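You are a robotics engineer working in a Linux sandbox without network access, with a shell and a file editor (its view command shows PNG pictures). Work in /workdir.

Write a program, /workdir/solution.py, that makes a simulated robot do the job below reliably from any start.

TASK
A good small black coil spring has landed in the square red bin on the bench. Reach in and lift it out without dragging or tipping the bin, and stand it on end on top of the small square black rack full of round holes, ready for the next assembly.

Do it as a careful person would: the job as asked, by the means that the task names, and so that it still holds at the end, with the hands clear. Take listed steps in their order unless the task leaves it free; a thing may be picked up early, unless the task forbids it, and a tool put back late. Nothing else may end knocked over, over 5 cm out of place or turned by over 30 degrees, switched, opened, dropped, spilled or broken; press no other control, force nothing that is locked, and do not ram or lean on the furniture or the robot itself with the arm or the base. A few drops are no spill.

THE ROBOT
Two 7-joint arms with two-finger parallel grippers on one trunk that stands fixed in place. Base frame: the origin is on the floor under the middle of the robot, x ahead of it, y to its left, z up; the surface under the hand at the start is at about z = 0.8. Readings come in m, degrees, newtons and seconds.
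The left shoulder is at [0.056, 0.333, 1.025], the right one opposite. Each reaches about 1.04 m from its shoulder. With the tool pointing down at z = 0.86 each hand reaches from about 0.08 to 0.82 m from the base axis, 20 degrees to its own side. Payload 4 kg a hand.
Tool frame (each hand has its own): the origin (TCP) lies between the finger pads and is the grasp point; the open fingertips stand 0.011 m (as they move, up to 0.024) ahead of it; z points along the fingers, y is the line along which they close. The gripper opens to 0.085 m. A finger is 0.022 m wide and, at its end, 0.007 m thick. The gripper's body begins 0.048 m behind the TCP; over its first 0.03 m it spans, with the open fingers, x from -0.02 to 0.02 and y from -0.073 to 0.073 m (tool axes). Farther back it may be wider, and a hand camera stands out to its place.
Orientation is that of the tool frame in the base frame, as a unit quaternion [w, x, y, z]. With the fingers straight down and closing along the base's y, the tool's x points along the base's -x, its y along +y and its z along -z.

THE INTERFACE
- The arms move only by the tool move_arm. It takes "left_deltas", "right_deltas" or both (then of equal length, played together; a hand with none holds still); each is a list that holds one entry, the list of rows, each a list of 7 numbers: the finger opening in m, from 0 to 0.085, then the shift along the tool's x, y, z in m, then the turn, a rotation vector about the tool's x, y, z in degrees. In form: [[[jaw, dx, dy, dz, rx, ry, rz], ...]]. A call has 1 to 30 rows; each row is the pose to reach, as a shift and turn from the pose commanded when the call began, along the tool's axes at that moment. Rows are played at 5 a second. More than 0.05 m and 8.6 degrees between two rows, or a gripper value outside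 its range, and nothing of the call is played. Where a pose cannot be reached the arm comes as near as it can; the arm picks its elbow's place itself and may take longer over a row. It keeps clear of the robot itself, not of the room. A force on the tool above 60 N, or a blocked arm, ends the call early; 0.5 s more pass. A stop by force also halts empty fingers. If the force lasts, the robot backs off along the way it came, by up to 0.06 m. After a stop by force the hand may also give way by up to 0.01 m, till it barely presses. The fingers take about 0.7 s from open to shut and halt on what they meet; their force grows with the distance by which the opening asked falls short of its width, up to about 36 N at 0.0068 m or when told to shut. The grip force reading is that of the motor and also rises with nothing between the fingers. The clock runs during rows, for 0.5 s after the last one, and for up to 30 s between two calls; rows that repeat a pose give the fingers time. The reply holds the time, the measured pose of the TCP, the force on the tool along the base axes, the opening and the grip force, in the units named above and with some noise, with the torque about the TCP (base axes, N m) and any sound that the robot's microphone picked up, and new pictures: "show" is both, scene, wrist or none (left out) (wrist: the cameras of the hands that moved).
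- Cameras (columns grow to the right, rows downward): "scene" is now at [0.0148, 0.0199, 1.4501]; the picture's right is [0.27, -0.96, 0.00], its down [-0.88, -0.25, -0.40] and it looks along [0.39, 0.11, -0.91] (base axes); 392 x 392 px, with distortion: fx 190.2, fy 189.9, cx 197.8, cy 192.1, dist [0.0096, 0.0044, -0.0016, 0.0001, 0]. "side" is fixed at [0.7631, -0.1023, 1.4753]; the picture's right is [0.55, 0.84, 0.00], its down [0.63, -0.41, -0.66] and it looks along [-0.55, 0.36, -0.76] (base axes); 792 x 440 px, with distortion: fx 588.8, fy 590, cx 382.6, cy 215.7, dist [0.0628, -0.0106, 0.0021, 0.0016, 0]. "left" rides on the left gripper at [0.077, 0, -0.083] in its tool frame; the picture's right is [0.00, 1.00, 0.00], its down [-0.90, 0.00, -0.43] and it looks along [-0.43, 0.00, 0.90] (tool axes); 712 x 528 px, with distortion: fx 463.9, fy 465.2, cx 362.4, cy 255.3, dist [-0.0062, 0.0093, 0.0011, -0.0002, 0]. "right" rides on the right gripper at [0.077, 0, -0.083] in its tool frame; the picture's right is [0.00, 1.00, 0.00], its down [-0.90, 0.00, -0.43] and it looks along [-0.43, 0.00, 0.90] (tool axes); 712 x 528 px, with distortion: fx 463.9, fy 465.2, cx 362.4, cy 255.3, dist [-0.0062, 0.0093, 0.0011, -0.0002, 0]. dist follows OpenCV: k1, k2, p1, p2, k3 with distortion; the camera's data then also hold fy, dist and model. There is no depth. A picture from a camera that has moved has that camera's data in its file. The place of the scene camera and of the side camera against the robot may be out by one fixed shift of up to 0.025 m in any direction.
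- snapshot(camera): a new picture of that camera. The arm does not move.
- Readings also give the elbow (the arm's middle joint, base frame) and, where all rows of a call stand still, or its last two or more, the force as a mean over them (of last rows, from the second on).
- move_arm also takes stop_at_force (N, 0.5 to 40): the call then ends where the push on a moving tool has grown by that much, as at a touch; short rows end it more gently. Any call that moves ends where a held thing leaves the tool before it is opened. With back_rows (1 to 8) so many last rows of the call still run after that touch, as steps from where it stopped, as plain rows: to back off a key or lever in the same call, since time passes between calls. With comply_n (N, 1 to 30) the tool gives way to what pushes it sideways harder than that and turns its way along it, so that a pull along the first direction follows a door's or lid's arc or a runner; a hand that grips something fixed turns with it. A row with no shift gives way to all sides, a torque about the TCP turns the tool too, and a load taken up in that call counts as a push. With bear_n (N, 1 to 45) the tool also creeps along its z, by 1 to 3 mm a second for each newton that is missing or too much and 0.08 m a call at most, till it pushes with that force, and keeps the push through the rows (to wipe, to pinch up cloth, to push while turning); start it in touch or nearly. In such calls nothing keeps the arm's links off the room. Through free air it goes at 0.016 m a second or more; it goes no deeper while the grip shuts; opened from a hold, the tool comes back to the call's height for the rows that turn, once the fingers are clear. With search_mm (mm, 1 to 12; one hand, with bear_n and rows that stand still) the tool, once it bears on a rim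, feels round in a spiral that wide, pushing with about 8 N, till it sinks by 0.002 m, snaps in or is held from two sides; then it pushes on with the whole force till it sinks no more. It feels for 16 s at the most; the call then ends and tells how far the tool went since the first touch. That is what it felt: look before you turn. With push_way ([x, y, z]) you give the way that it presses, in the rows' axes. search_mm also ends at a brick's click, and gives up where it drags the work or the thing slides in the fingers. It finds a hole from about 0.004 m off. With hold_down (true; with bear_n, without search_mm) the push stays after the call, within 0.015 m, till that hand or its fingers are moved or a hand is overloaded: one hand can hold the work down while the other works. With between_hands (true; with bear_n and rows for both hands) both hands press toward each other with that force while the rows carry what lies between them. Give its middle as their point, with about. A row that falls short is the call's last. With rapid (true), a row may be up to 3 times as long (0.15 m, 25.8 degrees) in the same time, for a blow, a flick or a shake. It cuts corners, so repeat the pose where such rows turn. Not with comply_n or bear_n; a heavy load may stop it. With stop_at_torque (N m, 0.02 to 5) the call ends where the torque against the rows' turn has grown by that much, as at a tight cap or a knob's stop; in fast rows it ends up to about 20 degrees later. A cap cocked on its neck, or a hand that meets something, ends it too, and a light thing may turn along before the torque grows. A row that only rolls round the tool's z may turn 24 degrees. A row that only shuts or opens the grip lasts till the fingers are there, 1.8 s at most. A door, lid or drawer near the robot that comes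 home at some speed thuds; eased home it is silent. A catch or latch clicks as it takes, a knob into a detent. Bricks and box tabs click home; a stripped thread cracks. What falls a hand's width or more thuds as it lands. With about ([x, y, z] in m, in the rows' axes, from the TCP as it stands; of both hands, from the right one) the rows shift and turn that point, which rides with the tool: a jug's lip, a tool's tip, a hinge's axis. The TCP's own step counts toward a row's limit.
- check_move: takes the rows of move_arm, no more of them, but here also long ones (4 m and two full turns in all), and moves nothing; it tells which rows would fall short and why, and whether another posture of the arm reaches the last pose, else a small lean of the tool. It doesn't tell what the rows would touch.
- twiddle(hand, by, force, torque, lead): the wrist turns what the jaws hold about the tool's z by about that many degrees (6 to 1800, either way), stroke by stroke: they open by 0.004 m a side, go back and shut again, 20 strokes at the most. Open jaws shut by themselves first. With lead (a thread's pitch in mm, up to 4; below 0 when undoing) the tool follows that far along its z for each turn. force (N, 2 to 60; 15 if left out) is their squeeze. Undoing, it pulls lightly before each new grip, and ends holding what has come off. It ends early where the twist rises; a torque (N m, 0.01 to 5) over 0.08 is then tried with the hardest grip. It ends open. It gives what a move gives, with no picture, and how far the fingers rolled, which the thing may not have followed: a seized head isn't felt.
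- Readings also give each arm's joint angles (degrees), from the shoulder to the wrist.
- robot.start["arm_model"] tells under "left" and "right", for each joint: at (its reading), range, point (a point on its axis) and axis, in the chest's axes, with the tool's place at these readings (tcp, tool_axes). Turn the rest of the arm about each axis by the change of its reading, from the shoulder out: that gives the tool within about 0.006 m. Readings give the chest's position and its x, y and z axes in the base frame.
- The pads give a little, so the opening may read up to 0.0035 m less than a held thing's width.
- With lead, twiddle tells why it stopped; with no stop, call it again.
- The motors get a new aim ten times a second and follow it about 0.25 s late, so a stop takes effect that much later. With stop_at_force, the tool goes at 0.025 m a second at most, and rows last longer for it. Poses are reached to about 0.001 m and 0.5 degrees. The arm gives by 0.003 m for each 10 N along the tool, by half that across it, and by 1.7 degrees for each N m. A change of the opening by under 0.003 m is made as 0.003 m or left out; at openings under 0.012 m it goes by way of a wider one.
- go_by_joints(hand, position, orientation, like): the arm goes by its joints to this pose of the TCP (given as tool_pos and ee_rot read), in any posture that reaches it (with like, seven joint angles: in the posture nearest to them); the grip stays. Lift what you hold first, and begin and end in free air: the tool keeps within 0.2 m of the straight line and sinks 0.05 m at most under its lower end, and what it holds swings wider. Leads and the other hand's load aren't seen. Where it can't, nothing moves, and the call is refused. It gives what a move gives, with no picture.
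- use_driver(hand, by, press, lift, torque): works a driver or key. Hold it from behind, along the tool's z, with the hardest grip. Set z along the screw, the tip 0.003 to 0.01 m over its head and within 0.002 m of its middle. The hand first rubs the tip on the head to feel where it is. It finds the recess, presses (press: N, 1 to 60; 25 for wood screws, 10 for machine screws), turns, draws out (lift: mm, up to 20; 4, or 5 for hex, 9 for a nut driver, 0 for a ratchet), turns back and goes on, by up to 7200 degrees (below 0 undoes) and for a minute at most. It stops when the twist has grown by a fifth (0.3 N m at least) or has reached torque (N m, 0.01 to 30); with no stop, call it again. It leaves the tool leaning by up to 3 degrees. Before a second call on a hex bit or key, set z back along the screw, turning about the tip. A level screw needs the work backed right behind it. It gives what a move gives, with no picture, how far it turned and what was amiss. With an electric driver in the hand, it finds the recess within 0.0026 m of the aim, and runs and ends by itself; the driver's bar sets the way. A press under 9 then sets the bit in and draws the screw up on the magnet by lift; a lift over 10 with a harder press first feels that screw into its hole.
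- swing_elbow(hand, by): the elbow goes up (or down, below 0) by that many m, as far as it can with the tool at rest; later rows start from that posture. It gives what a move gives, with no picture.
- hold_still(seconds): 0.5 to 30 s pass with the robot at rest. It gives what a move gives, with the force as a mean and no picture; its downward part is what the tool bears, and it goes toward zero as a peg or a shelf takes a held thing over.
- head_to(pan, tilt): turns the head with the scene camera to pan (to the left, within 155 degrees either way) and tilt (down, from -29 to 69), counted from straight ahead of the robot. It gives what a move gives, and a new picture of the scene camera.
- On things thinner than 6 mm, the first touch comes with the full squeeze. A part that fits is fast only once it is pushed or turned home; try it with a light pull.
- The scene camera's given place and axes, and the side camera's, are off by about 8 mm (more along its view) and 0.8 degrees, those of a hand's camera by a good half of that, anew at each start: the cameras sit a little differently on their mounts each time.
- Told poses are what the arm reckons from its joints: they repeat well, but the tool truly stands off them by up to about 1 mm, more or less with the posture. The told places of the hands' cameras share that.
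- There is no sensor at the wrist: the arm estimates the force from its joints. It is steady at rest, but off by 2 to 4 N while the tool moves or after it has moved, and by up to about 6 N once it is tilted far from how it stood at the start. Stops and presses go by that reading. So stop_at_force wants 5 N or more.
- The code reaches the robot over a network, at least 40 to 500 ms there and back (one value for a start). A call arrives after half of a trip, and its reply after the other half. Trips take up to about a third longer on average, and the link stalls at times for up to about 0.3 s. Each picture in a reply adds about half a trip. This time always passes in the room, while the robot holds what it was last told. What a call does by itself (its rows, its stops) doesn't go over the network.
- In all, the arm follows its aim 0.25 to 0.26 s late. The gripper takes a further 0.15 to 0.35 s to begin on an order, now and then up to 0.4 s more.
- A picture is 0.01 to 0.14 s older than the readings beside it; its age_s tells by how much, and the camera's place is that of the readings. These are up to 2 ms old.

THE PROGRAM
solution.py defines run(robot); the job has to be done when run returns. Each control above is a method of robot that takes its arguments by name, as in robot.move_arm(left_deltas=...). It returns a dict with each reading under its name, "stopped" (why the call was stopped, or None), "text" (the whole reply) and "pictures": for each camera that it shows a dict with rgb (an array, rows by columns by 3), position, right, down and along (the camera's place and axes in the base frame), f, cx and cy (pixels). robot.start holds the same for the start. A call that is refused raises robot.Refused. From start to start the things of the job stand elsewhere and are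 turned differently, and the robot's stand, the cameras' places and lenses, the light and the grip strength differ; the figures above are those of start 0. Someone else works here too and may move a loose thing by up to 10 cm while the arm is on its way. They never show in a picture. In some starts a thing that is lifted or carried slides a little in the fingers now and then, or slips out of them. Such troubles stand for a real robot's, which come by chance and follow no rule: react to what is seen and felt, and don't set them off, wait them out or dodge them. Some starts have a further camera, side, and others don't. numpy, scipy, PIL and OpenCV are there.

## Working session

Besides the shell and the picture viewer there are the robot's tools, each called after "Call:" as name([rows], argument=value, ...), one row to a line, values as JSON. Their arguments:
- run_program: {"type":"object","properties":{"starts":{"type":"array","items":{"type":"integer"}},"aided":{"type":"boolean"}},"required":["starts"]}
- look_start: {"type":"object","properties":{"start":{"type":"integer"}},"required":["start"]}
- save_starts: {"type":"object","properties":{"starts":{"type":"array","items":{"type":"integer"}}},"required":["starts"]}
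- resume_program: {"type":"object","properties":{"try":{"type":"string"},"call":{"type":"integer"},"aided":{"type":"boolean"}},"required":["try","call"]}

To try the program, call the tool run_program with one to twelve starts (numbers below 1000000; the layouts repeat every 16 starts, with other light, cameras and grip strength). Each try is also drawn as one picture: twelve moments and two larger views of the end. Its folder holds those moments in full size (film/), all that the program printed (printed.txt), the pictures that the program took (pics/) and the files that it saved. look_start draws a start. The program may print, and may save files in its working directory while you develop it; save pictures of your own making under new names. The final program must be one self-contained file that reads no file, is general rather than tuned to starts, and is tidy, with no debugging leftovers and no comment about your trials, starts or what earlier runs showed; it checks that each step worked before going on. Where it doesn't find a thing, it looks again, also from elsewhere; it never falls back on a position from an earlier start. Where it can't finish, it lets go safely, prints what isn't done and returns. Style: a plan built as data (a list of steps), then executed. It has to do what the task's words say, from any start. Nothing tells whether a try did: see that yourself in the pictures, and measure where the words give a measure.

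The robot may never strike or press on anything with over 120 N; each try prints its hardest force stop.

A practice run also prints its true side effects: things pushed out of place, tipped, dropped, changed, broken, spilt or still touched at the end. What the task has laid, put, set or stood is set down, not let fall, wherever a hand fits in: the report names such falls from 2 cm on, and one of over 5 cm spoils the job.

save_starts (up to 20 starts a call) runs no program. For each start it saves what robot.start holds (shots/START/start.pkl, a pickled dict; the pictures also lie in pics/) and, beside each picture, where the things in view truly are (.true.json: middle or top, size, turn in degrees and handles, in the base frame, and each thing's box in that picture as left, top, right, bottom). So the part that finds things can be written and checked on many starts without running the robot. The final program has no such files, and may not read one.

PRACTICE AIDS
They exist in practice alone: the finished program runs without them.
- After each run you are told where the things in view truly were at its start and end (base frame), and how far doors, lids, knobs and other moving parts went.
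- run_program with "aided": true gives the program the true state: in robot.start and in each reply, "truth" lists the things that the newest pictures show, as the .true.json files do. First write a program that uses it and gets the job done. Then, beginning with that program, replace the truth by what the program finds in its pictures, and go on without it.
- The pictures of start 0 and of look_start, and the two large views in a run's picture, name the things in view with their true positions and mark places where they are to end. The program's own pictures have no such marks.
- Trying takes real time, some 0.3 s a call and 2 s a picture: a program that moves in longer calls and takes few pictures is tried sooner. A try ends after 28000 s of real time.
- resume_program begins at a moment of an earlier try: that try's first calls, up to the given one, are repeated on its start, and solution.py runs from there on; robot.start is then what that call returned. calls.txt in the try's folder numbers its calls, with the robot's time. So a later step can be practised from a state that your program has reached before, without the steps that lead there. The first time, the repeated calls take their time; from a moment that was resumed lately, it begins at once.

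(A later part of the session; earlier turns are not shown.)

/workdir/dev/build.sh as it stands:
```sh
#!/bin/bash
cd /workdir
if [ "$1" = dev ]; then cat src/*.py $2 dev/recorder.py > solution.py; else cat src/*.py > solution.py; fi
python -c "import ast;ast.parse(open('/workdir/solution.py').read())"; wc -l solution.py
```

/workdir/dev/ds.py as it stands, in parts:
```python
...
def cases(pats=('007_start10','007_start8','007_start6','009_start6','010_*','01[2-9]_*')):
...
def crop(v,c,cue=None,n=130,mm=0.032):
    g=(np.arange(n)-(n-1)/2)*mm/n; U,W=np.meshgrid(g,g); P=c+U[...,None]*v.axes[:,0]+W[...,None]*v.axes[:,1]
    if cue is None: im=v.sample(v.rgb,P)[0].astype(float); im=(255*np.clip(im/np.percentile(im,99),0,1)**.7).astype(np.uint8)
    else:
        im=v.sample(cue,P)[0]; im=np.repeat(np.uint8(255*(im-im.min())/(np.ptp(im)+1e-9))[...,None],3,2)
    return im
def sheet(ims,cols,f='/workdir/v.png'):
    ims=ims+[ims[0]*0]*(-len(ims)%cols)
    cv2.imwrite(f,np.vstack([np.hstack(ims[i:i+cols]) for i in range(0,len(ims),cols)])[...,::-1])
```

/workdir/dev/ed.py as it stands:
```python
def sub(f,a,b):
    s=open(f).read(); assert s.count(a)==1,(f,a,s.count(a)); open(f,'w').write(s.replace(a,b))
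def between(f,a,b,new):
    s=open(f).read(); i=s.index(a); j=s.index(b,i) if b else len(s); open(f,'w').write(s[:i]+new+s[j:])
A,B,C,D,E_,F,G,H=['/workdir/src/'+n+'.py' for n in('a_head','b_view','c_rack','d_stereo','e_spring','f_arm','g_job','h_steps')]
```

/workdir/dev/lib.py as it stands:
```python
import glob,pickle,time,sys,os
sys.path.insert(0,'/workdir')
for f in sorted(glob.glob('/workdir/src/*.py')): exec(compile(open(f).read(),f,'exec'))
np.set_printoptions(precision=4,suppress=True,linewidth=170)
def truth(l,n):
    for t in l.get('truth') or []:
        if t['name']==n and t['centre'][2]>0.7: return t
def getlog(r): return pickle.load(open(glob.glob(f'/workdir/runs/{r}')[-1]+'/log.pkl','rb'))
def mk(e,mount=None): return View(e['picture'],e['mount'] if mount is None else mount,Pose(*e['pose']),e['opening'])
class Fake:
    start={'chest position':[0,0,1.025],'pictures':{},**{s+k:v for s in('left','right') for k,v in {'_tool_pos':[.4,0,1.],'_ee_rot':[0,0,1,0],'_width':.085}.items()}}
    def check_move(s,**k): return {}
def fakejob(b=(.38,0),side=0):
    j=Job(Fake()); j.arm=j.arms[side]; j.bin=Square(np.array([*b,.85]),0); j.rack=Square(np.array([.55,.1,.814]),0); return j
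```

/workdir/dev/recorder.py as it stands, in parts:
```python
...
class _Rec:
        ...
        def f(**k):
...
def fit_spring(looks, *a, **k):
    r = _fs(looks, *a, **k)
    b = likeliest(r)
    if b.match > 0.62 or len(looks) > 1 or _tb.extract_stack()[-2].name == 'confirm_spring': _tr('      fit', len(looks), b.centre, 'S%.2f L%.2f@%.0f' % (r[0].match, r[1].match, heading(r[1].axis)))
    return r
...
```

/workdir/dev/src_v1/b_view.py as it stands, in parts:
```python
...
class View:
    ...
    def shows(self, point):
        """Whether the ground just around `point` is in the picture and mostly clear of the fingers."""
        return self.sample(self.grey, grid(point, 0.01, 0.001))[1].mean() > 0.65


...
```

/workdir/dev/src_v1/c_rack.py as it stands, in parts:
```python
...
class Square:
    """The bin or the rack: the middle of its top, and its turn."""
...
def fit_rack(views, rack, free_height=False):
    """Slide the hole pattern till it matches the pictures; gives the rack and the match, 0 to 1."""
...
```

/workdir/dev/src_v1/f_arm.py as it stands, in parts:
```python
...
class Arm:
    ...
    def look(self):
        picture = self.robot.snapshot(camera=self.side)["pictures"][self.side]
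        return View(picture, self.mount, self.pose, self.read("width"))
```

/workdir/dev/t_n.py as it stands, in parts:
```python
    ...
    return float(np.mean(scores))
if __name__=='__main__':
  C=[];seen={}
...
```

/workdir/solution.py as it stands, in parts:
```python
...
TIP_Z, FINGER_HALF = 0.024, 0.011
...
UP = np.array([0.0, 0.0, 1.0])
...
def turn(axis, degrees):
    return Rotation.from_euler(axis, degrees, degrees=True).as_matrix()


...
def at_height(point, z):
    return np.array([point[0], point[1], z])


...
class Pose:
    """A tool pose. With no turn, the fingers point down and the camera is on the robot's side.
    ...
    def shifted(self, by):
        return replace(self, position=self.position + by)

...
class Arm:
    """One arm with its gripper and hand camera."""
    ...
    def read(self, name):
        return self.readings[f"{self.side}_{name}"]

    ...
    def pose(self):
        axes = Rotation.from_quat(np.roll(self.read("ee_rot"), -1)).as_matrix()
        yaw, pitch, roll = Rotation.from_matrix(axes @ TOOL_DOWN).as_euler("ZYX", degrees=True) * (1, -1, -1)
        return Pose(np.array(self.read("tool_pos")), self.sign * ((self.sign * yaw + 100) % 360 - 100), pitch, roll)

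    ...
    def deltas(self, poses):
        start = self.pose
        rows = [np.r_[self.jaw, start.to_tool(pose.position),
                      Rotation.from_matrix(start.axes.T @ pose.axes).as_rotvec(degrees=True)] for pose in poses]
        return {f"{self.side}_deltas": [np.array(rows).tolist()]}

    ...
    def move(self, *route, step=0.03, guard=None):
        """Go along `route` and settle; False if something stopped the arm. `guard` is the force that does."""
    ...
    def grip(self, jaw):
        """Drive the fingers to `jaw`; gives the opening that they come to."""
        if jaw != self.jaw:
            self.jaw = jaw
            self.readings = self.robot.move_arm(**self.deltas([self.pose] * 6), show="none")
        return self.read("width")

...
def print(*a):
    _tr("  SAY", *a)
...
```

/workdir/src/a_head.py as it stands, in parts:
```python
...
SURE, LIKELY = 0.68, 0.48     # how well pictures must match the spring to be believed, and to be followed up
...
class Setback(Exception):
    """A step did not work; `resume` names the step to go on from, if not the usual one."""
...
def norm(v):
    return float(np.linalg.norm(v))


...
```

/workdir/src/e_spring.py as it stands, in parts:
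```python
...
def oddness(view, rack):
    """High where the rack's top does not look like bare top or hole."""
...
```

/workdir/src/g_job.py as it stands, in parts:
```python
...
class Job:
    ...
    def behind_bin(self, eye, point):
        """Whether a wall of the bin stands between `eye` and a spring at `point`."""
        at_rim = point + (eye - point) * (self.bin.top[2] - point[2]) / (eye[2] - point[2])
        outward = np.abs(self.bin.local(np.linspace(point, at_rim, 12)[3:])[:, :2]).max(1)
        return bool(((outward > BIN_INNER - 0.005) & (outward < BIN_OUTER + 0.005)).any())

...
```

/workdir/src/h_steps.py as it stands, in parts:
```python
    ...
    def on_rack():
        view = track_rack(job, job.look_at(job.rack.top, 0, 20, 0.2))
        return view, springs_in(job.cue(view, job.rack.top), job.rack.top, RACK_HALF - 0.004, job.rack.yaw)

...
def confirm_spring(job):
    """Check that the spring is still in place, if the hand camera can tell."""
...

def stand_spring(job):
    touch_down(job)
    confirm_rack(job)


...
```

Call:
run_program(starts=[36,1], aided=true)

```text
start 36: the program crashed; ended at 0 s after 0 calls; force stops 0; side effects: none; picture: runs/012_start36/film.png
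truly, at the start (base frame, m): coil spring middle [0.313, -0.05, 0.808], turned -90.0 degrees; black pin rack middle [0.556, 0.066, 0.807], turned -108.0 degrees; reject bin middle [0.313, -0.05, 0.825], turned -90.0 degrees; cylinder housing middle [0.468, 0.225, 0.814], turned -90.0 degrees; housing tray middle [0.468, 0.265, 0.814], turned -90.0 degrees; cylinder housing middle [0.468, 0.305, 0.814], turned -90.0 degrees; index card middle [0.448, 0.01, 0.801], turned -90.0 degrees; roller bearing middle [0.598, 0.225, 0.813], turned -90.0 degrees; housing cap middle [0.453, 0.375, 0.825], turned -90.0 degrees; bearing tray middle [0.598, 0.265, 0.814], turned -90.0 degrees; roller bearing middle [0.598, 0.305, 0.813], turned -90.0 degrees; assembled cylinder middle [0.453, 0.375, 0.811], turned -90.0 degrees; workpiece pallet middle [0.532, -0.31, 0.823], turned -90.0 degrees; housing cap middle [0.458, 0.45, 0.825], turned -90.0 degrees; assembled cylinder middle [0.458, 0.45, 0.811], turned -90.0 degrees; clear spring tube middle [0.777, -0.091, 0.94], turned -90.0 degrees
truly, at the end (base frame, m): coil spring middle [0.313, -0.05, 0.808], turned -90.0 degrees; black pin rack middle [0.556, 0.066, 0.807], turned -108.0 degrees; reject bin middle [0.313, -0.05, 0.825], turned -90.0 degrees; cylinder housing middle [0.468, 0.225, 0.814], turned -90.0 degrees; housing tray middle [0.468, 0.265, 0.814], turned -90.0 degrees; cylinder housing middle [0.468, 0.305, 0.814], turned -90.0 degrees; index card middle [0.448, 0.01, 0.801], turned -90.0 degrees; roller bearing middle [0.598, 0.225, 0.813], turned -90.0 degrees; housing cap middle [0.453, 0.375, 0.825], turned -90.0 degrees; bearing tray middle [0.598, 0.265, 0.814], turned -90.0 degrees; roller bearing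 middle [0.598, 0.305, 0.813], turned -90.0 degrees; assembled cylinder middle [0.453, 0.375, 0.811], turned -90.0 degrees; workpiece pallet middle [0.532, -0.31, 0.823], turned -90.0 degrees; housing cap middle [0.458, 0.45, 0.825], turned -90.0 degrees; assembled cylinder middle [0.458, 0.45, 0.811], turned -90.0 degrees; clear spring tube middle [0.777, -0.091, 0.94], turned -90.0 degrees
Traceback (most recent call last):
  File "solution.py", line 1406, in run
    try: _run(_Rec(robot))
              ~~~~^^^^^^^
  File "solution.py", line 1358, in __init__
    s.r = r; s.start = dict(r.start, pictures=r.start.get('pictures') or {}); s.Refused = r.Refused; s.T = {}; s.upd(r.start)
                                                                                                               ~~~~~^^^^^^^^^
  File "solution.py", line 1364, in upd
    _tr('      TRUE', t['name'], t['centre'], t.get('yaw'), t.get('tilt')); s.T[t['name']] = t
    ~~~^^^^^^^^^^^^^^^^^^^^^^^^^^^^^^^^^^^^^^^^^^^^^^^^^^^^^^^^^^^^^^^^^^^
  File "solution.py", line 1355, in _tr
    with open('trace.txt', 'a') as f: print(*a, file=f)
                                      ~~~~~^^^^^^^^^^^^
TypeError: print() got an unexpected keyword argument 'file'

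During handling of the above exception, another exception occurred:

Traceback (most recent call last):
  File "solution.py", line 1408, in run
    j = jobs[0]
        ~~~~^^^
IndexError: list index out of range

start 1: the program crashed; ended at 0 s after 0 calls; force stops 0; side effects: none; picture: runs/012_start1/film.png
truly, at the start (base frame, m): coil spring middle [0.307, 0.0, 0.808], turned -90.0 degrees; black pin rack middle [0.529, 0.046, 0.807], turned -170.0 degrees; reject bin middle [0.307, 0.0, 0.825], turned -90.0 degrees; workpiece pallet middle [0.532, -0.26, 0.823], turned -90.0 degrees; cylinder housing middle [0.462, 0.275, 0.814], turned -90.0 degrees; roller bearing middle [0.592, 0.275, 0.813], turned -90.0 degrees; housing tray middle [0.462, 0.315, 0.814], turned -90.0 degrees; cylinder housing middle [0.698, -0.194, 0.825], turned -90.0 degrees; bearing tray middle [0.592, 0.315, 0.814], turned -90.0 degrees; cylinder housing middle [0.462, 0.355, 0.814], turned -90.0 degrees; index card middle [0.442, 0.06, 0.801], turned -90.0 degrees; roller bearing middle [0.592, 0.355, 0.813], turned -90.0 degrees; clear spring tube middle [0.777, -0.041, 0.94], turned -90.0 degrees; magazine pusher middle [0.747, -0.197, 0.825], slid to -0.0 (shut 0.0, open 0.052); housing cap middle [0.447, 0.425, 0.825], turned -90.0 degrees; assembled cylinder middle [0.447, 0.425, 0.811], turned -90.0 degrees
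truly, at the end (base frame, m): coil spring middle [0.307, 0.0, 0.808], turned -90.0 degrees; black pin rack middle [0.529, 0.046, 0.807], turned -170.0 degrees; reject bin middle [0.307, 0.0, 0.825], turned -90.0 degrees; workpiece pallet middle [0.532, -0.26, 0.823], turned -90.0 degrees; cylinder housing middle [0.462, 0.275, 0.814], turned -90.0 degrees; roller bearing middle [0.592, 0.275, 0.813], turned -90.0 degrees; housing tray middle [0.462, 0.315, 0.814], turned -90.0 degrees; cylinder housing middle [0.698, -0.194, 0.825], turned -90.0 degrees; bearing tray middle [0.592, 0.315, 0.814], turned -90.0 degrees; cylinder housing middle [0.462, 0.355, 0.814], turned -90.0 degrees; index card middle [0.442, 0.06, 0.801], turned -90.0 degrees; roller bearing middle [0.592, 0.355, 0.813], turned -90.0 degrees; clear spring tube middle [0.777, -0.041, 0.94], turned -90.0 degrees; magazine pusher middle [0.747, -0.197, 0.825], slid to -0.0 (shut 0.0, open 0.052); housing cap middle [0.447, 0.425, 0.825], turned -90.0 degrees; assembled cylinder middle [0.447, 0.425, 0.811], turned -90.0 degrees
truly, parts that move: magazine pusher slides from 0 (shut) to 52 (open) mm: -0 at the start, -0 to -0 on the way, -0 at the end
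Traceback (most recent call last):
  File "solution.py", line 1406, in run
    try: _run(_Rec(robot))
              ~~~~^^^^^^^
  File "solution.py", line 1358, in __init__
    s.r = r; s.start = dict(r.start, pictures=r.start.get('pictures') or {}); s.Refused = r.Refused; s.T = {}; s.upd(r.start)
                                                                                                               ~~~~~^^^^^^^^^
  File "solution.py", line 1364, in upd
    _tr('      TRUE', t['name'], t['centre'], t.get('yaw'), t.get('tilt')); s.T[t['name']] = t
    ~~~^^^^^^^^^^^^^^^^^^^^^^^^^^^^^^^^^^^^^^^^^^^^^^^^^^^^^^^^^^^^^^^^^^^
  File "solution.py", line 1355, in _tr
    with open('trace.txt', 'a') as f: print(*a, file=f)
                                      ~~~~~^^^^^^^^^^^^
TypeError: print() got an unexpected keyword argument 'file'

During handling of the above exception, another exception occurred:

Traceback (most recent call last):
  File "solution.py", line 1408, in run
    j = jobs[0]
        ~~~~^^^
IndexError: list index out of range
```

```bash
cd /workdir; sed -i "s/    with open('trace.txt', 'a') as f: print(\*a, file=f)/    with open('trace.txt', 'a') as f: f.write(' '.join(map(str, a)) + '\\\\n')/" dev/recorder.py; grep -n "trace.txt" dev/recorder.py; dev/build.sh dev dev/x_stress.py; python -m pyflakes solution.py 2>/dev/null | head
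```

```text
8:    with open('trace.txt', 'a') as f: f.write(' '.join(map(str, a)) + '\n')
1409 solution.py
```

Call:
run_program(starts=[36], aided=true)

```text
start 36: the program ran to its end; ended at 537 s after 288 calls; force stops 0; side effects: none; picture: runs/013_start36/film.png
truly, at the start (base frame, m): coil spring middle [0.313, -0.05, 0.808], turned -90.0 degrees; black pin rack middle [0.556, 0.066, 0.807], turned -108.0 degrees; reject bin middle [0.313, -0.05, 0.825], turned -90.0 degrees; cylinder housing middle [0.468, 0.225, 0.814], turned -90.0 degrees; housing tray middle [0.468, 0.265, 0.814], turned -90.0 degrees; cylinder housing middle [0.468, 0.305, 0.814], turned -90.0 degrees; index card middle [0.448, 0.01, 0.801], turned -90.0 degrees; roller bearing middle [0.598, 0.225, 0.813], turned -90.0 degrees; housing cap middle [0.453, 0.375, 0.825], turned -90.0 degrees; bearing tray middle [0.598, 0.265, 0.814], turned -90.0 degrees; roller bearing middle [0.598, 0.305, 0.813], turned -90.0 degrees; assembled cylinder middle [0.453, 0.375, 0.811], turned -90.0 degrees; workpiece pallet middle [0.532, -0.31, 0.823], turned -90.0 degrees; housing cap middle [0.458, 0.45, 0.825], turned -90.0 degrees; assembled cylinder middle [0.458, 0.45, 0.811], turned -90.0 degrees; clear spring tube middle [0.777, -0.091, 0.94], turned -90.0 degrees
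truly, at the end (base frame, m): coil spring middle [0.557, 0.066, 0.819], turned -46.0 degrees; black pin rack middle [0.556, 0.066, 0.807], turned -108.0 degrees; reject bin middle [0.313, -0.05, 0.825], turned -90.0 degrees; index card middle [0.448, 0.01, 0.801], turned -90.0 degrees; roller bearing middle [0.598, 0.225, 0.813], turned -90.0 degrees; cylinder housing middle [0.468, 0.225, 0.814], turned -90.0 degrees; bearing tray middle [0.598, 0.265, 0.814], turned -90.0 degrees; housing tray middle [0.468, 0.265, 0.814], turned -90.0 degrees; clear spring tube middle [0.777, -0.091, 0.94], turned -90.0 degrees; roller bearing middle [0.598, 0.305, 0.813], turned -90.0 degrees; cylinder housing middle [0.468, 0.305, 0.814], turned -90.0 degrees; short air hose middle [0.873, 0.142, 0.852]; housing cap middle [0.453, 0.375, 0.825], turned -90.0 degrees; cylinder housing middle [0.698, -0.244, 0.825], turned -90.0 degrees; assembled cylinder middle [0.453, 0.375, 0.811], turned -90.0 degrees; long air hose middle [0.916, 0.151, 0.852]
truly, parts that move: left cupboard door turns from 0 (shut) to 110 (open) degrees: 0 at the start, 0 to 0 on the way, 0 at the end; right cupboard door turns from 0 (shut) to 110 (open) degrees: 0 at the start, 0 to 0 on the way, 0 at the end
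first: rack[ 1. -0.] z0.819 tilt 0 axis 45 bin [0.313, -0.05]
0 failed inject rack[1. 0.] z0.819 tilt 0 axis 45 bin [0.313, -0.05] -> rack[0. 1.] z0.819 tilt 0 axis 44 bin [0.313, -0.05] 60s
1 failed inject rack[0. 1.] z0.819 tilt 0 axis 44 bin [0.313, -0.05] -> rack[0. 1.] z0.819 tilt 0 axis 44 bin [0.313, -0.05] 59s
2 failed inject rack[0. 1.] z0.819 tilt 0 axis 44 bin [0.313, -0.05] -> rack[1. 2.] z0.819 tilt 0 axis 44 bin [0.313, -0.05] 60s
3 failed inject rack[1. 2.] z0.819 tilt 0 axis 44 bin [0.313, -0.05] -> rack[0. 1.] z0.819 tilt 0 axis 44 bin [0.313, -0.05] 60s
4 failed inject rack[0. 1.] z0.819 tilt 0 axis 44 bin [0.313, -0.05] -> rack[-0.  2.] z0.819 tilt 0 axis 44 bin [0.313, -0.05] 59s
```

```bash
cd /workdir; grep -E "fit|SETBACK|INJECT|EPISODE|STEP check" runs/013_start36/trace.txt | head -30 | cut -c1-120
cat > dev/t_rk.py <<'E'
from ds import *
def rackcases(pats):
    for name,i,e,s,L in cases(pats):
        if not .8165<s.centre[2]<.825 or 'carry' in e['tag'] or 'stand_spring' in e['tag']: continue
        v=mk(e); r0=Square(*L['rack'])
        if not v.shows(s.centre): continue
        r,m=fit_rack([v],r0)
        yield name,i,e,s,v,r,m
if __name__=='__main__':
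    ims=[]
    for name,i,e,s,v,r,m in itertools.islice(rackcases(sys.argv[1:]),10):
        cue=oddness(v,r); a=crop(v,s.centre,mm=.045).copy(); b=crop(v,s.centre,cue,mm=.045).copy(); f=fit_spring([(v,cue)],s.centre,.814)
        cv2.putText(a,f'{name[9:]}:{i} r{m:.2f}',(2,11),0,.4,(255,255,0)); cv2.putText(b,'S%.2f L%.2f'%(f[0].match,f[1].match),(2,11),0,.4,(255,255,0)); ims.append(np.vstack([a,b]))
    sheet(ims,10)
E
cd dev; python t_rk.py 013_start36
```

```text
      fit 1 [ 0.3122 -0.0499  0.808 ] S0.96 L0.71@-1
      fit 1 [ 0.3124 -0.0499  0.808 ] S0.95 L0.88@131
      fit 1 [ 0.3129 -0.0499  0.808 ] S0.93 L0.92@131
STEP check the result
      fit 2 [0.555  0.0657 0.819 ] S0.67 L0.52@-175
INJECT
      fit 1 [0.5548 0.0656 0.819 ] S0.71 L0.63@21
      fit 3 [0.5547 0.0657 0.819 ] S0.72 L0.60@29
      fit 1 [0.5549 0.0658 0.819 ] S0.72 L0.66@-171
      fit 1 [0.559  0.0665 0.8212] S0.33 L0.38@118
  SETBACK the spring is no longer where it was seen
EPISODE 0 failed inject rack[1. 0.] z0.819 tilt 0 axis 45 bin [0.313, -0.05]
      fit 1 [0.5551 0.0657 0.819 ] S0.72 L0.63@16
      fit 3 [0.5547 0.0658 0.819 ] S0.73 L0.61@26
STEP check the result
      fit 2 [0.556  0.0664 0.819 ] S0.70 L0.57@-170
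INJECT
      fit 1 [0.5562 0.0665 0.819 ] S0.77 L0.66@17
      fit 3 [0.5558 0.0665 0.819 ] S0.77 L0.62@25
      fit 1 [0.5561 0.0664 0.819 ] S0.75 L0.68@-171
      fit 1 [0.5596 0.0666 0.8212] S0.33 L0.35@113
  SETBACK the spring is no longer where it was seen
EPISODE 1 failed inject rack[0. 1.] z0.819 tilt 0 axis 44 bin [0.313, -0.05]
      fit 1 [0.5561 0.0667 0.819 ] S0.77 L0.66@16
      fit 3 [0.5557 0.0666 0.819 ] S0.76 L0.62@27
STEP check the result
      fit 2 [0.5557 0.0671 0.819 ] S0.71 L0.55@4
INJECT
      fit 1 [0.5557 0.067  0.819 ] S0.78 L0.67@13
      fit 3 [0.5553 0.0671 0.819 ] S0.75 L0.62@26
```

View /workdir/v.png

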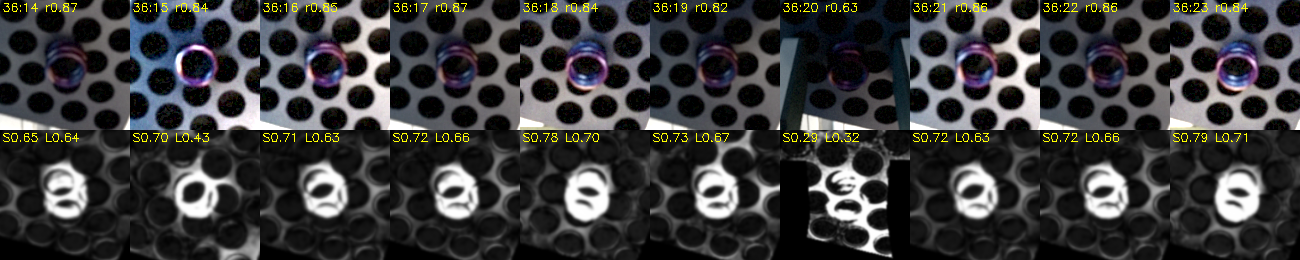

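```bash
cd /workdir/dev; python - <<'E'
from ed import *
between(H,"def confirm_spring(job)","def confirm_rack",'''def confirm_spring(job):
    """Check that the spring is still in place, if the hand camera can tell; the shaded rack is too dark for that."""
    spring = job.spring
    if job.unmoved or job.on_rack(spring.centre):
        return
    view = job.arm.look()
    if view.shows(spring.centre) and not job.behind_bin(view.eye, spring.centre):
        standing, lying = fit_spring([job.cue(view, spring.centre)], spring.centre, spring.foot)
        seen = standing if spring.standing else lying
        if seen.match < LIKELY or norm(seen.centre - spring.centre) > 0.004:
            raise Setback("the spring is no longer where it was seen")


''')
E
cd ..; dev/build.sh dev dev/x_stress.py
```

```text
1413 solution.py
```

Call:
run_program(starts=[36,1], aided=true)

```text
start 36: the program ran to its end; ended at 1227 s after 616 calls; force stops 0; side effects: none; picture: runs/014_start36/film.png
truly, at the start (base frame, m): coil spring middle [0.313, -0.05, 0.808], turned -90.0 degrees; black pin rack middle [0.556, 0.066, 0.807], turned -108.0 degrees; reject bin middle [0.313, -0.05, 0.825], turned -90.0 degrees; cylinder housing middle [0.468, 0.225, 0.814], turned -90.0 degrees; housing tray middle [0.468, 0.265, 0.814], turned -90.0 degrees; cylinder housing middle [0.468, 0.305, 0.814], turned -90.0 degrees; index card middle [0.448, 0.01, 0.801], turned -90.0 degrees; roller bearing middle [0.598, 0.225, 0.813], turned -90.0 degrees; housing cap middle [0.453, 0.375, 0.825], turned -90.0 degrees; bearing tray middle [0.598, 0.265, 0.814], turned -90.0 degrees; roller bearing middle [0.598, 0.305, 0.813], turned -90.0 degrees; assembled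 cylinder middle [0.453, 0.375, 0.811], turned -90.0 degrees; workpiece pallet middle [0.532, -0.31, 0.823], turned -90.0 degrees; housing cap middle [0.458, 0.45, 0.825], turned -90.0 degrees; assembled cylinder middle [0.458, 0.45, 0.811], turned -90.0 degrees; clear spring tube middle [0.777, -0.091, 0.94], turned -90.0 degrees
truly, at the end (base frame, m): coil spring middle [0.6, 0.14, 0.805], turned 24.0 degrees; black pin rack middle [0.556, 0.066, 0.807], turned -108.0 degrees; reject bin middle [0.313, -0.051, 0.825], turned -90.0 degrees; workpiece pallet middle [0.532, -0.31, 0.823], turned -90.0 degrees; cylinder housing middle [0.698, -0.244, 0.825], turned -90.0 degrees; magazine pusher middle [0.747, -0.247, 0.825], slid to -0.0 (shut 0.0, open 0.052); clear spring tube middle [0.777, -0.091, 0.94], turned -90.0 degrees; index card middle [0.45, 0.009, 0.801], turned -88.0 degrees
truly, parts that move: left cupboard door turns from 0 (shut) to 110 (open) degrees: 0 at the start, 0 to 0 on the way, 0 at the end; right cupboard door turns from 0 (shut) to 110 (open) degrees: 0 at the start, 0 to 0 on the way, 0 at the end; magazine pusher slides from 0 (shut) to 52 (open) mm: -0 at the start, -0 to -0 on the way, -0 at the end; arm home button slides from 0 (shut) to 3 (open) mm: -0 at the start, -0 to -0 on the way, -0 at the end; jog right button slides from 0 (shut) to 3 (open) mm: -0 at the start, -0 to -0 on the way, -0 at the end; robot arm waist turns from 0 (shut) to 120 (open) degrees: -0 at the start, -0 to -0 on the way, -0 at the end; front gripper jaw slides from 0 (shut) to 9 (open) mm: -0 at the start, -0 to -0 on the way, -0 at the end; jog left button slides from 0 (shut) to 3 (open) mm: -0 at the start, -0 to -0 on the way, -0 at the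 end
first: rack[ 0. -0.] z0.819 tilt 0 axis 45 bin [0.313, -0.05]
0 bin bin[43. 37.] z0.808 tilt 0 axis 120 bin [0.313, -0.05] -> rack[0. 1.] z0.819 tilt 0 axis 112 bin [0.313, -0.051] 409s
1 failed inject bench[0.496 0.023] z0.807 tilt 90 axis 92 bin [0.313, -0.051] -> rack[-3.  1.] z0.819 tilt 180 axis 116 bin [0.313, -0.051] 88s
2 bin bin[-26.  -4.] z0.810 tilt 90 axis 126 bin [0.313, -0.051] -> bench[0.6  0.14] z0.805 tilt 0 axis 114 bin [0.313, -0.051] 480s
3 failed inject bench[0.6  0.14] z0.805 tilt 0 axis 114 bin [0.313, -0.051] -> bench[0.6  0.14] z0.805 tilt 0 axis 114 bin [0.313, -0.051] 14s
4 failed inject bench[0.6  0.14] z0.805 tilt 0 axis 114 bin [0.313, -0.051] -> bench[0.6  0.14] z0.805 tilt 0 axis 114 bin [0.313, -0.051] 13s

start 1: the program ran to its end; ended at 1046 s after 530 calls; force stops 0; side effects: spring tipped; picture: runs/014_start1/film.png
truly, at the start (base frame, m): coil spring middle [0.307, 0.0, 0.808], turned -90.0 degrees; black pin rack middle [0.529, 0.046, 0.807], turned -170.0 degrees; reject bin middle [0.307, 0.0, 0.825], turned -90.0 degrees; workpiece pallet middle [0.532, -0.26, 0.823], turned -90.0 degrees; cylinder housing middle [0.462, 0.275, 0.814], turned -90.0 degrees; roller bearing middle [0.592, 0.275, 0.813], turned -90.0 degrees; housing tray middle [0.462, 0.315, 0.814], turned -90.0 degrees; cylinder housing middle [0.698, -0.194, 0.825], turned -90.0 degrees; bearing tray middle [0.592, 0.315, 0.814], turned -90.0 degrees; cylinder housing middle [0.462, 0.355, 0.814], turned -90.0 degrees; index card middle [0.442, 0.06, 0.801], turned -90.0 degrees; roller bearing middle [0.592, 0.355, 0.813], turned -90.0 degrees; clear spring tube middle [0.777, -0.041, 0.94], turned -90.0 degrees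; magazine pusher middle [0.747, -0.197, 0.825], slid to -0.0 (shut 0.0, open 0.052); housing cap middle [0.447, 0.425, 0.825], turned -90.0 degrees; assembled cylinder middle [0.447, 0.425, 0.811], turned -90.0 degrees
truly, at the end (base frame, m): coil spring middle [0.306, -0.006, 0.81], turned 98.0 degrees; black pin rack middle [0.529, 0.046, 0.807], turned -170.0 degrees; reject bin middle [0.302, 0.033, 0.825], turned -90.0 degrees; index card middle [0.442, 0.06, 0.801], turned -90.0 degrees; cylinder housing middle [0.462, 0.275, 0.814], turned -90.0 degrees; workpiece pallet middle [0.532, -0.26, 0.823], turned -90.0 degrees; housing tray middle [0.462, 0.315, 0.814], turned -90.0 degrees; cylinder housing middle [0.462, 0.355, 0.814], turned -90.0 degrees; roller bearing middle [0.592, 0.275, 0.813], turned -90.0 degrees; bearing tray middle [0.592, 0.315, 0.814], turned -90.0 degrees; cylinder housing middle [0.698, -0.194, 0.825], turned -90.0 degrees
truly, parts that move: magazine pusher slides from 0 (shut) to 52 (open) mm: -0 at the start, -0 to -0 on the way, -0 at the end; left cupboard door turns from 0 (shut) to 110 (open) degrees: 0 at the start, 0 to 0 on the way, 0 at the end; right cupboard door turns from 0 (shut) to 110 (open) degrees: 0 at the start, 0 to 0 on the way, 0 at the end
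first: rack[1. 1.] z0.819 tilt 0 axis 87 bin [0.307, 0.0]
0 bin bin[-14. -12.] z0.810 tilt 90 axis 70 bin [0.307, 0.0] -> rack[-8. -7.] z0.819 tilt 0 axis 32 bin [0.307, 0.0] 81s
1 bin bin[  4. -41.] z0.810 tilt 90 axis 9 bin [0.307, 0.0] -> bin[  4. -40.] z0.810 tilt 90 axis 9 bin [0.306, 0.01] 201s
2 failed inject bin[  4. -41.] z0.810 tilt 90 axis 9 bin [0.306, 0.01] -> bin[  3. -40.] z0.810 tilt 90 axis 9 bin [0.305, 0.018] 174s
3 failed inject bin[  3. -39.] z0.810 tilt 90 axis 9 bin [0.305, 0.018] -> bin[  3. -39.] z0.810 tilt 90 axis 8 bin [0.304, 0.025] 205s
4 failed inject bin[  3. -39.] z0.810 tilt 90 axis 8 bin [0.304, 0.025] -> bin[  3. -39.] z0.810 tilt 90 axis 8 bin [0.302, 0.033] 148s
```

```bash
cd /workdir; cat > dev/ep.sh <<'E'
#!/bin/bash
# ep.sh RUN EPISODE [pattern] [lines]
sed -n "/^EPISODE $2 /,/^RESULT $2 /p" /workdir/runs/$1/trace.txt | grep -E "${3:-EPISODE|RESULT|SAY|TRUE|fit [23]|touch_down|slide_spring/move|grip_spring|cpu.*\[}" | sed -e 's/_run_code\///; s/stopped in row \([0-9]*\) ([a-z]* hand): \(.\{22\}\).*/STOP\1 \2/; s/  */ /g; s/TRUE coil spring/TRUE/' | cut -c1-160 | head -${4:-50}
E
chmod +x dev/ep.sh; dev/ep.sh 014_start1 0; dev/ep.sh 014_start1 1
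```

```text
EPISODE 0 bin bin[-14. -12.] z0.810 tilt 90 axis 70 bin [0.307, 0.0]
 fit 3 [ 0.2929 -0.0131 0.8102] S0.61 L0.86@71
 cpu 1.0 [0.3074 0.0001 0.85 ] 0.0
 cpu 0.4 [ 0.2959 -0.0109 0.8307] [70.9591 0. -6. ]
 grip_spring/grip left t 175.6 [0.2956, -0.0117, 0.8307] [71. 0. -6.] w 0.0133 F [-0.5, -0.3, 1.3] 
 TRUE [0.299, -0.013, 0.87] -19.0 90
 TRUE [0.56, 0.085, 0.861] -58.0 36
 cpu 2.6 [0.5414 0.0606 0.8369] [ 50. -54. 0.] [0.5283 0.0465 0.814 ]
 stand_spring/touch_down/move left t 197.6 [0.5421, 0.0608, 0.8474] [ 50. -54. -0.] w 0.0133 F [0.6, 2.2, 2.8] 
 TRUE [0.53, 0.048, 0.837] -58.0 35
 stand_spring/touch_down/move left t 201.5 [0.5417, 0.0605, 0.837] [ 50. -54. -0.] w 0.0133 F [0.7, 0.7, 6.6] STOP16 the force on the tool 
 TRUE [0.53, 0.047, 0.827] -58.0 35
 TRUE [0.537, 0.055, 0.819] -58.0 0
 fit 2 [0.5282 0.0483 0.8212] S0.12 L0.19@126
 fit 3 [0.5372 0.0549 0.819 ] S0.69 L0.57@143
 SAY The spring stands on the rack.
RESULT 0 rack[-8. -7.] z0.819 tilt 0 axis 32 bin [0.307, 0.0]
EPISODE 1 bin bin[ 4. -41.] z0.810 tilt 90 axis 9 bin [0.307, 0.0]
 fit 3 [ 0.3115 -0.0421 0.8102] S0.63 L0.79@10
 cpu 1.1 [ 0.3078 -0.0002 0.85 ] 0.0
 slide_spring/touch_down/move left t 296.2 [0.3108, -0.0353, 0.8518] [90. 0. -0.] w 0.0 F [0.2, 1.0, 1.2] 
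 slide_spring/touch_down/move left t 300.8 [0.3114, -0.0352, 0.8408] [90. 0. -0.] w 0.0 F [-1.0, 0.0, 1.5] STOP19 the force on the tool 
 choose_grip/slide_spring/move left t 302.8 [0.3104, -0.0273, 0.841] [90. -0. -0.] w 0.0 F [0.2, -1.2, 1.8] 
 TRUE [0.31, -0.036, 0.81] 99.0 90
 TRUE reject bin [0.307, 0.003, 0.825] -90.0 0
 fit 3 [ 0.311 -0.0379 0.8102] S0.56 L0.84@11
 slide_spring/touch_down/move left t 334.0 [0.3105, -0.0306, 0.8516] [90. -0. 0.] w 0.0 F [-0.7, 0.1, 0.2] 
 slide_spring/touch_down/move left t 338.2 [0.3109, -0.0308, 0.8407] [90. -0. 0.] w 0.0 F [-1.7, -0.9, 1.9] STOP17 the force on the tool 
 choose_grip/slide_spring/move left t 340.4 [0.31, -0.0225, 0.8414] [90. -0. 0.] w 0.0 F [0.4, 0.0, 2.5] 
 TRUE [0.31, -0.033, 0.81] 99.0 90
 TRUE reject bin [0.307, 0.006, 0.825] -90.0 0
 TRUE [0.311, -0.035, 0.81] 99.0 90
 fit 3 [ 0.3108 -0.0364 0.8102] S0.60 L0.80@12
 slide_spring/touch_down/move left t 373.6 [0.3111, -0.0292, 0.8518] [90. 0. -0.] w 0.0 F [0.7, -0.3, 1.3] 
 slide_spring/touch_down/move left t 377.9 [0.3112, -0.0297, 0.8409] [90. 0. -0.] w 0.0 F [0.4, -0.3, 1.5] STOP18 the force on the tool 
 choose_grip/slide_spring/move left t 380.2 [0.309, -0.0225, 0.8408] [90. -0. 0.] w 0.0 F [0.0, -0.7, 2.6] 
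 TRUE [0.31, -0.031, 0.81] 99.0 90
 TRUE reject bin [0.306, 0.009, 0.825] -90.0 0
 fit 3 [ 0.3102 -0.0316 0.8102] S0.56 L0.83@11
 SAY Could not choose a grip: sliding the spring any farther would drag the bin.
 fit 3 [ 0.3099 -0.0321 0.8102] S0.59 L0.78@12
 cpu 1.0 [0.306 0.0096 0.85 ] 0.0
 SAY Could not choose a grip: sliding the spring any farther would drag the bin.
 fit 3 [ 0.3104 -0.0314 0.8102] S0.57 L0.83@12
 cpu 1.0 [0.3064 0.0099 0.85 ] 0.0
 SAY Could not choose a grip: sliding the spring any farther would drag the bin.
 fit 3 [ 0.3099 -0.0321 0.8102] S0.60 L0.80@12
 cpu 1.0 [0.3064 0.0096 0.85 ] 0.0
 SAY Could not choose a grip: sliding the spring any farther would drag the bin.
 fit 3 [ 0.3099 -0.0321 0.8102] S0.58 L0.80@11
 cpu 0.9 [0.306 0.0092 0.85 ] 0.0
 SAY Could not choose a grip: sliding the spring any farther would drag the bin.
 SAY Giving up. Not done: find the spring; choose a grip; reach for the spring; grip the spring; lift the spring out; carry the spring to the rack; stand the sp
RESULT 1 bin[ 4. -40.] z0.810 tilt 90 axis 9 bin [0.306, 0.01]
```

```bash
cd /workdir; dev/ep.sh 014_start36 0 "EPISODE|RESULT|SAY|TRUE|fit [23]|slide_spring/move|grip_spring|cpu.*\[" 45; dev/ep.sh 014_start36 1 "EPISODE|RESULT|SAY|TRUE|fit [23]|slide_spring/move|grip_spring|cpu.*\["; dev/ep.sh 014_start36 2 "EPISODE|RESULT|SAY|TRUE|fit [23]|slide_spring/move|grip_spring|cpu.*\[|STOP" 60
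```

```text
EPISODE 0 bin bin[43. 37.] z0.808 tilt 0 axis 120 bin [0.313, -0.05]
 fit 3 [ 0.3551 -0.013 0.808 ] S0.80 L0.63@89
 cpu 1.0 [ 0.3124 -0.0496 0.85 ] 0.0
 choose_grip/slide_spring/move left t 173.9 [0.3397, -0.023, 0.8355] [-0. -0. -0.] w 0.0 F [-1.0, -0.2, 1.0] 
 TRUE [0.352, -0.018, 0.811] -173.0 53
 TRUE [0.356, -0.013, 0.808] -158.0 0
 fit 3 [ 0.356 -0.0128 0.808 ] S0.81 L0.64@75
 choose_grip/slide_spring/move left t 207.4 [0.3402, -0.0229, 0.8363] [-0. -0. 0.] w 0.0 F [-0.5, 1.4, 0.2] 
 TRUE [0.355, -0.016, 0.811] -168.0 30
 TRUE [0.356, -0.014, 0.808] -163.0 0
 fit 3 [ 0.3563 -0.014 0.808 ] S0.82 L0.65@77
 choose_grip/slide_spring/move left t 241.5 [0.341, -0.0223, 0.8364] [-0. -0. 0.] w 0.0 F [3.2, 1.3, 2.6] 
 TRUE [0.353, -0.018, 0.811] -176.0 44
 TRUE [0.357, -0.014, 0.808] -165.0 0
 fit 3 [ 0.3563 -0.0142 0.808 ] S0.81 L0.65@-101
 choose_grip/slide_spring/move left t 279.5 [0.3411, -0.0231, 0.8364] [-0. -0. -0.] w 0.0 F [0.2, 0.5, -0.1] 
 TRUE [0.353, -0.019, 0.811] 179.0 46
 TRUE [0.357, -0.015, 0.808] -168.0 0
 fit 3 [ 0.3564 -0.0146 0.808 ] S0.83 L0.66@0
 choose_grip/slide_spring/move left t 314.0 [0.3407, -0.0226, 0.8369] [-0. 0. 0.] w 0.0 F [0.6, 0.5, 4.1] 
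 TRUE [0.353, -0.019, 0.811] -174.0 35
 TRUE [0.356, -0.016, 0.808] -169.0 0
 fit 3 [ 0.356 -0.0158 0.808 ] S0.84 L0.67@155
 choose_grip/slide_spring/move left t 352.1 [0.3404, -0.0238, 0.8367] [-0. -0. -0.] w 0.0 F [-2.1, 0.5, 1.7] 
 TRUE [0.353, -0.02, 0.811] -177.0 38
 TRUE [0.357, -0.017, 0.808] -172.0 0
 fit 3 [ 0.3564 -0.0168 0.808 ] S0.86 L0.69@161
 SAY Could not choose a grip: the fingers have no room beside the spring.
 fit 3 [ 0.3563 -0.0165 0.808 ] S0.85 L0.68@157
 cpu 0.9 [ 0.3138 -0.0485 0.85 ] 0.0
 TRUE reject bin [0.315, -0.049, 0.825] -90.0 0
 choose_grip/slide_spring/move left t 403.6 [0.3398, -0.0236, 0.8368] [ 0. -0. -0.] w 0.0 F [-0.7, 1.6, 2.4] 
 TRUE [0.353, -0.02, 0.811] -178.0 38
 TRUE [0.356, -0.018, 0.808] -171.0 0
 choose_grip/slide_spring/move left t 431.4 [0.3409, -0.0235, 0.8366] [-0. 0. 0.] w 0.0 F [-0.1, 0.5, 1.2] 
 TRUE [0.353, -0.022, 0.808] -172.0 0
 choose_grip/slide_spring/move left t 458.4 [0.3396, -0.0256, 0.8366] [ 0. -0. 0.] w 0.0 F [2.9, 0.7, 1.9] 
 TRUE [0.349, -0.026, 0.808] -172.0 1
 TRUE reject bin [0.314, -0.051, 0.825] -90.0 0
 choose_grip/slide_spring/move left t 485.5 [0.3372, -0.0336, 0.8365] [-0. -0. 0.] w 0.0 F [1.6, 2.4, 2.6] 
 TRUE [0.344, -0.031, 0.808] -172.0 0
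 cpu 0.4 [ 0.3373 -0.0338 0.8308] [ 0. 0. -6.]
 grip_spring/grip left t 510.0 [0.3374, -0.0336, 0.8308] [-0. 0. -6.] w 0.0141 F [0.3, 1.7, 0.6] 
 TRUE [0.343, -0.031, 0.809] -166.0 7
 TRUE [0.344, -0.038, 0.869] -165.0 7
EPISODE 1 failed inject bench[0.496 0.023] z0.807 tilt 90 axis 92 bin [0.313, -0.051]
 fit 3 [0.5801 0.0788 0.819 ] S0.27 L0.26@58
 fit 3 [0.4949 0.0235 0.8072] S0.62 L0.89@89
 cpu 2.7 [ 0.3121 -0.0511 0.85 ] 0.0
 cpu 0.4 [0.4949 0.0186 0.8279] [89.4723 21. 0. ]
 grip_spring/grip left t 629.5 [0.4946, 0.0194, 0.8285] [89. 21. 0.] w 0.0133 F [0.4, 2.5, 3.0] 
 TRUE [0.495, 0.001, 0.861] -1.0 90
 TRUE [0.495, -0.003, 0.87] -1.0 90
 TRUE [0.577, 0.105, 0.866] 37.0 159
 cpu 1.8 [0.5648 0.0822 0.8381] [ 60. -48. 0.] [0.555 0.0661 0.814 ]
 TRUE [0.556, 0.065, 0.837] 37.0 159
 TRUE [0.555, 0.065, 0.826] 37.0 159
 TRUE [0.557, 0.069, 0.819] 26.0 180
 fit 2 [0.5568 0.0692 0.819 ] S0.73 L0.55@-176
 SAY The spring stands on the rack.
RESULT 1 rack[-3. 1.] z0.819 tilt 180 axis 116 bin [0.313, -0.051]
EPISODE 2 bin bin[-26. -4.] z0.810 tilt 90 axis 126 bin [0.313, -0.051]
 fit 3 [ 0.2845 -0.0554 0.8102] S0.58 L0.87@128
 cpu 1.0 [ 0.3117 -0.0511 0.85 ] 0.0
 cpu 0.4 [ 0.2931 -0.0517 0.832 ] [37.7055 -8. -6. ]
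 grip_spring/grip left t 748.0 [0.2931, -0.0517, 0.8317] [38. -8. -6.] w 0.01 F [0.2, 1.6, 1.6] 
 TRUE [0.286, -0.054, 0.81] -146.0 96
 TRUE [0.296, -0.054, 0.87] -146.0 96
 TRUE [0.313, -0.052, 0.87] 180.0 89
 TRUE [0.313, -0.051, 0.821] 180.0 90
 TRUE [0.314, -0.051, 0.81] 180.0 90
 cpu 0.2 [ 0.3178 -0.0511 0.8329] [0. 0. 0.] [0.5553 0.0664 0.814 ]
 SAY Could not carry the spring to the rack: the spring needs another grip to be stood on the rack.
 fit 3 [ 0.3138 -0.0512 0.8102] S0.59 L0.88@-89
 cpu 1.0 [ 0.3121 -0.0511 0.85 ] 0.0
 cpu 0.4 [ 0.3139 -0.0541 0.8303] [91.4266 8. 0. ]
 grip_spring/grip left t 795.2 [0.3137, -0.0549, 0.8307] [91. 8. 0.] w 0.0133 F [1.2, 0.2, 0.2] 
 TRUE [0.314, -0.059, 0.869] -179.0 90
 TRUE [0.621, 0.188, 0.805] 120.0 0
 cpu 1.2 [0.5628 0.0794 0.8381] [ 60. -48. 0.] [0.5553 0.0664 0.814 ]
 SAY Could not carry the spring to the rack: the spring has slipped out of the fingers.
 fit 3 [0.5771 0.0794 0.8212] S0.26 L0.30@165
 fit 3 [0.6196 0.1877 0.805 ] S0.69 L0.54@49
 cpu 3.2 [ 0.3121 -0.0511 0.85 ] 0.0
 cpu 0.2 [0.6196 0.1786 0.8267] [90. 8. 0.]
 SAY Could not reach for the spring: the spring is no longer where it was seen.
 fit 3 [0.6196 0.1876 0.805 ] S0.69 L0.57@6
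 cpu 1.6 [ 0.3121 -0.0511 0.85 ] 0.0
 cpu 0.0 [0.6196 0.1785 0.8267] [90. 8. 0.]
 grip_spring/grip left t 893.2 [0.6195, 0.1789, 0.8263] [90. 8. -0.] w 0.0133 F [-0.2, -0.1, 1.5] 
 TRUE [0.619, 0.188, 0.805] 112.0 1
 TRUE [0.619, 0.179, 0.865] 112.0 0
 TRUE [0.62, 0.178, 0.869] 112.0 0
 TRUE [0.6, 0.14, 0.805] 24.0 0
 cpu 0.2 [0.5466 0.0665 0.8403] [0. 9. 0.] [0.5557 0.0665 0.814 ]
 SAY Could not carry the spring to the rack: the spring has slipped out of the fingers.
 fit 3 [0.6444 0.2142 0.8072] S0.21 L0.25@14
 fit 3 [0.5773 0.0792 0.8212] S0.29 L0.31@165
 fit 3 [0.5144 0.2132 0.8072] S0.25 L0.32@-172
 fit 3 [0.5127 0.237 0.8072] S0.18 L0.29@158
 fit 3 [0.4795 0.2334 0.8072] S0.28 L0.39@16
 fit 3 [0.691 0.109 0.8072] S0.19 L0.24@-103
 fit 3 [0.6458 0.1986 0.8072] S0.23 L0.27@97
 fit 3 [0.5543 0.33 0.8072] S0.24 L0.36@171
 fit 3 [0.646 0.3283 0.8072] S0.31 L0.36@86
 fit 3 [ 0.3696 -0.0363 0.8072] S0.25 L0.35@177
 fit 3 [ 0.37 -0.0491 0.8072] S0.26 L0.33@6
 fit 3 [ 0.37 -0.0631 0.8072] S0.24 L0.30@6
 fit 2 [ 0.8031 -0.0657 0.8072] S0.52 L0.64@81
 fit 3 [0.7111 0.0425 0.8072] S0.32 L0.33@93
 fit 3 [ 0.7824 -0.034 0.8072] S0.46 L0.51@-91
 fit 3 [0.5145 0.3257 0.8072] S0.30 L0.37@90
 fit 3 [0.5146 0.2019 0.8072] S0.33 L0.40@86
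 fit 3 [0.4282 0.3281 0.8072] S0.18 L0.31@136
 fit 3 [0.6382 0.3302 0.8072] S0.26 L0.33@63
 fit 3 [0.6383 0.199 0.8072] S0.24 L0.27@130
 fit 3 [ 0.2684 -0.0732 0.8102] S0.24 L0.36@176
 cpu 24.0 [ 0.3124 -0.0511 0.85 ] 0.0
 SAY Could not choose a grip: the fingers cannot get at the spring.
 cpu 2.7 [ 0.3124 -0.0511 0.85 ] 0.0
 SAY Could not choose a grip: the fingers cannot get at the spring.
```

```bash
cd /workdir; awk '$2>283 && $2<304' runs/014_start1/calls.txt; cat > dev/x_roll.py <<'E'


def run(robot):
    arm = Arm(robot, "left")
    def T():
        o = robot.move_arm(**arm.deltas([arm.pose] * 3), show="wrist"); arm.readings = o
        d = {t["name"]: t for t in o["truth"]}
        s, b = d.get("coil spring"), d.get("reject bin")
        return (np.array(s["centre"]) if s else None), (s["yaw"] if s else None), (np.array(b["centre"]) if b else None), s and s["tilt"]
    arm.grip(0.0)
    arm.move(Pose(np.array([0.311, -0.03, 0.9]), 90))
    for dz, step, ahead in [(0.0006, .002, .006), (0.0, .002, .006), (-.0005, .008, .004), (-.0005, .002, 0), (0.0003, .002, -.003), (-.0015, .002, -.003), (0.0, .008, -.003), (0.001, .002, -.003)]:
        c, yaw, b, _ = T()
        way = turn("z", yaw)[:, 0]; way = way if way @ (b - c) > 0 else -way
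        top = Pose(at_height(c + way * ahead, 0.803 + 0.0144 + TIP_Z), 90)
        arm.move(top.shifted(UP * 0.02)); arm.move(top.shifted(UP * dz), step=0.002)
        c1, _, b1, _ = T(); f = arm.read("wrist_force"); z = arm.pose.position[2]
        arm.move(top.shifted(UP * dz + way * 0.008), step=step)
        c2, _, b2, tl = T(); f2 = arm.read("wrist_force")
        arm.move(arm.pose.shifted(UP * 0.004), step=0.001); arm.move(arm.pose.shifted(UP * 0.05))
        c3, y3, b3, _ = T(); time_ = robot.hold_still(seconds=3); c4 = T()[0]
        mm = lambda v: np.round(v[:2] * 1000).astype(int).tolist()
        print(dz, step, ahead, "rel", mm(c - b), "way", np.round(way[:2], 1), "z", z, "F", f[2], f2[2], "| press", mm(c1 - c), mm(b1 - b), "| stroke", mm(c2 - c), mm(b2 - b), "| free", mm(c3 - c), mm(b3 - b), mm(c4 - c), yaw, y3)
E
cat src/*.py dev/x_roll.py > solution.py
```

```text
143 284.0 s move_arm
144 284.1 s snapshot
145 288.6 s move_arm
146 292.9 s move_arm
147 296.2 s move_arm
148 300.8 s move_arm
149 302.8 s move_arm
```

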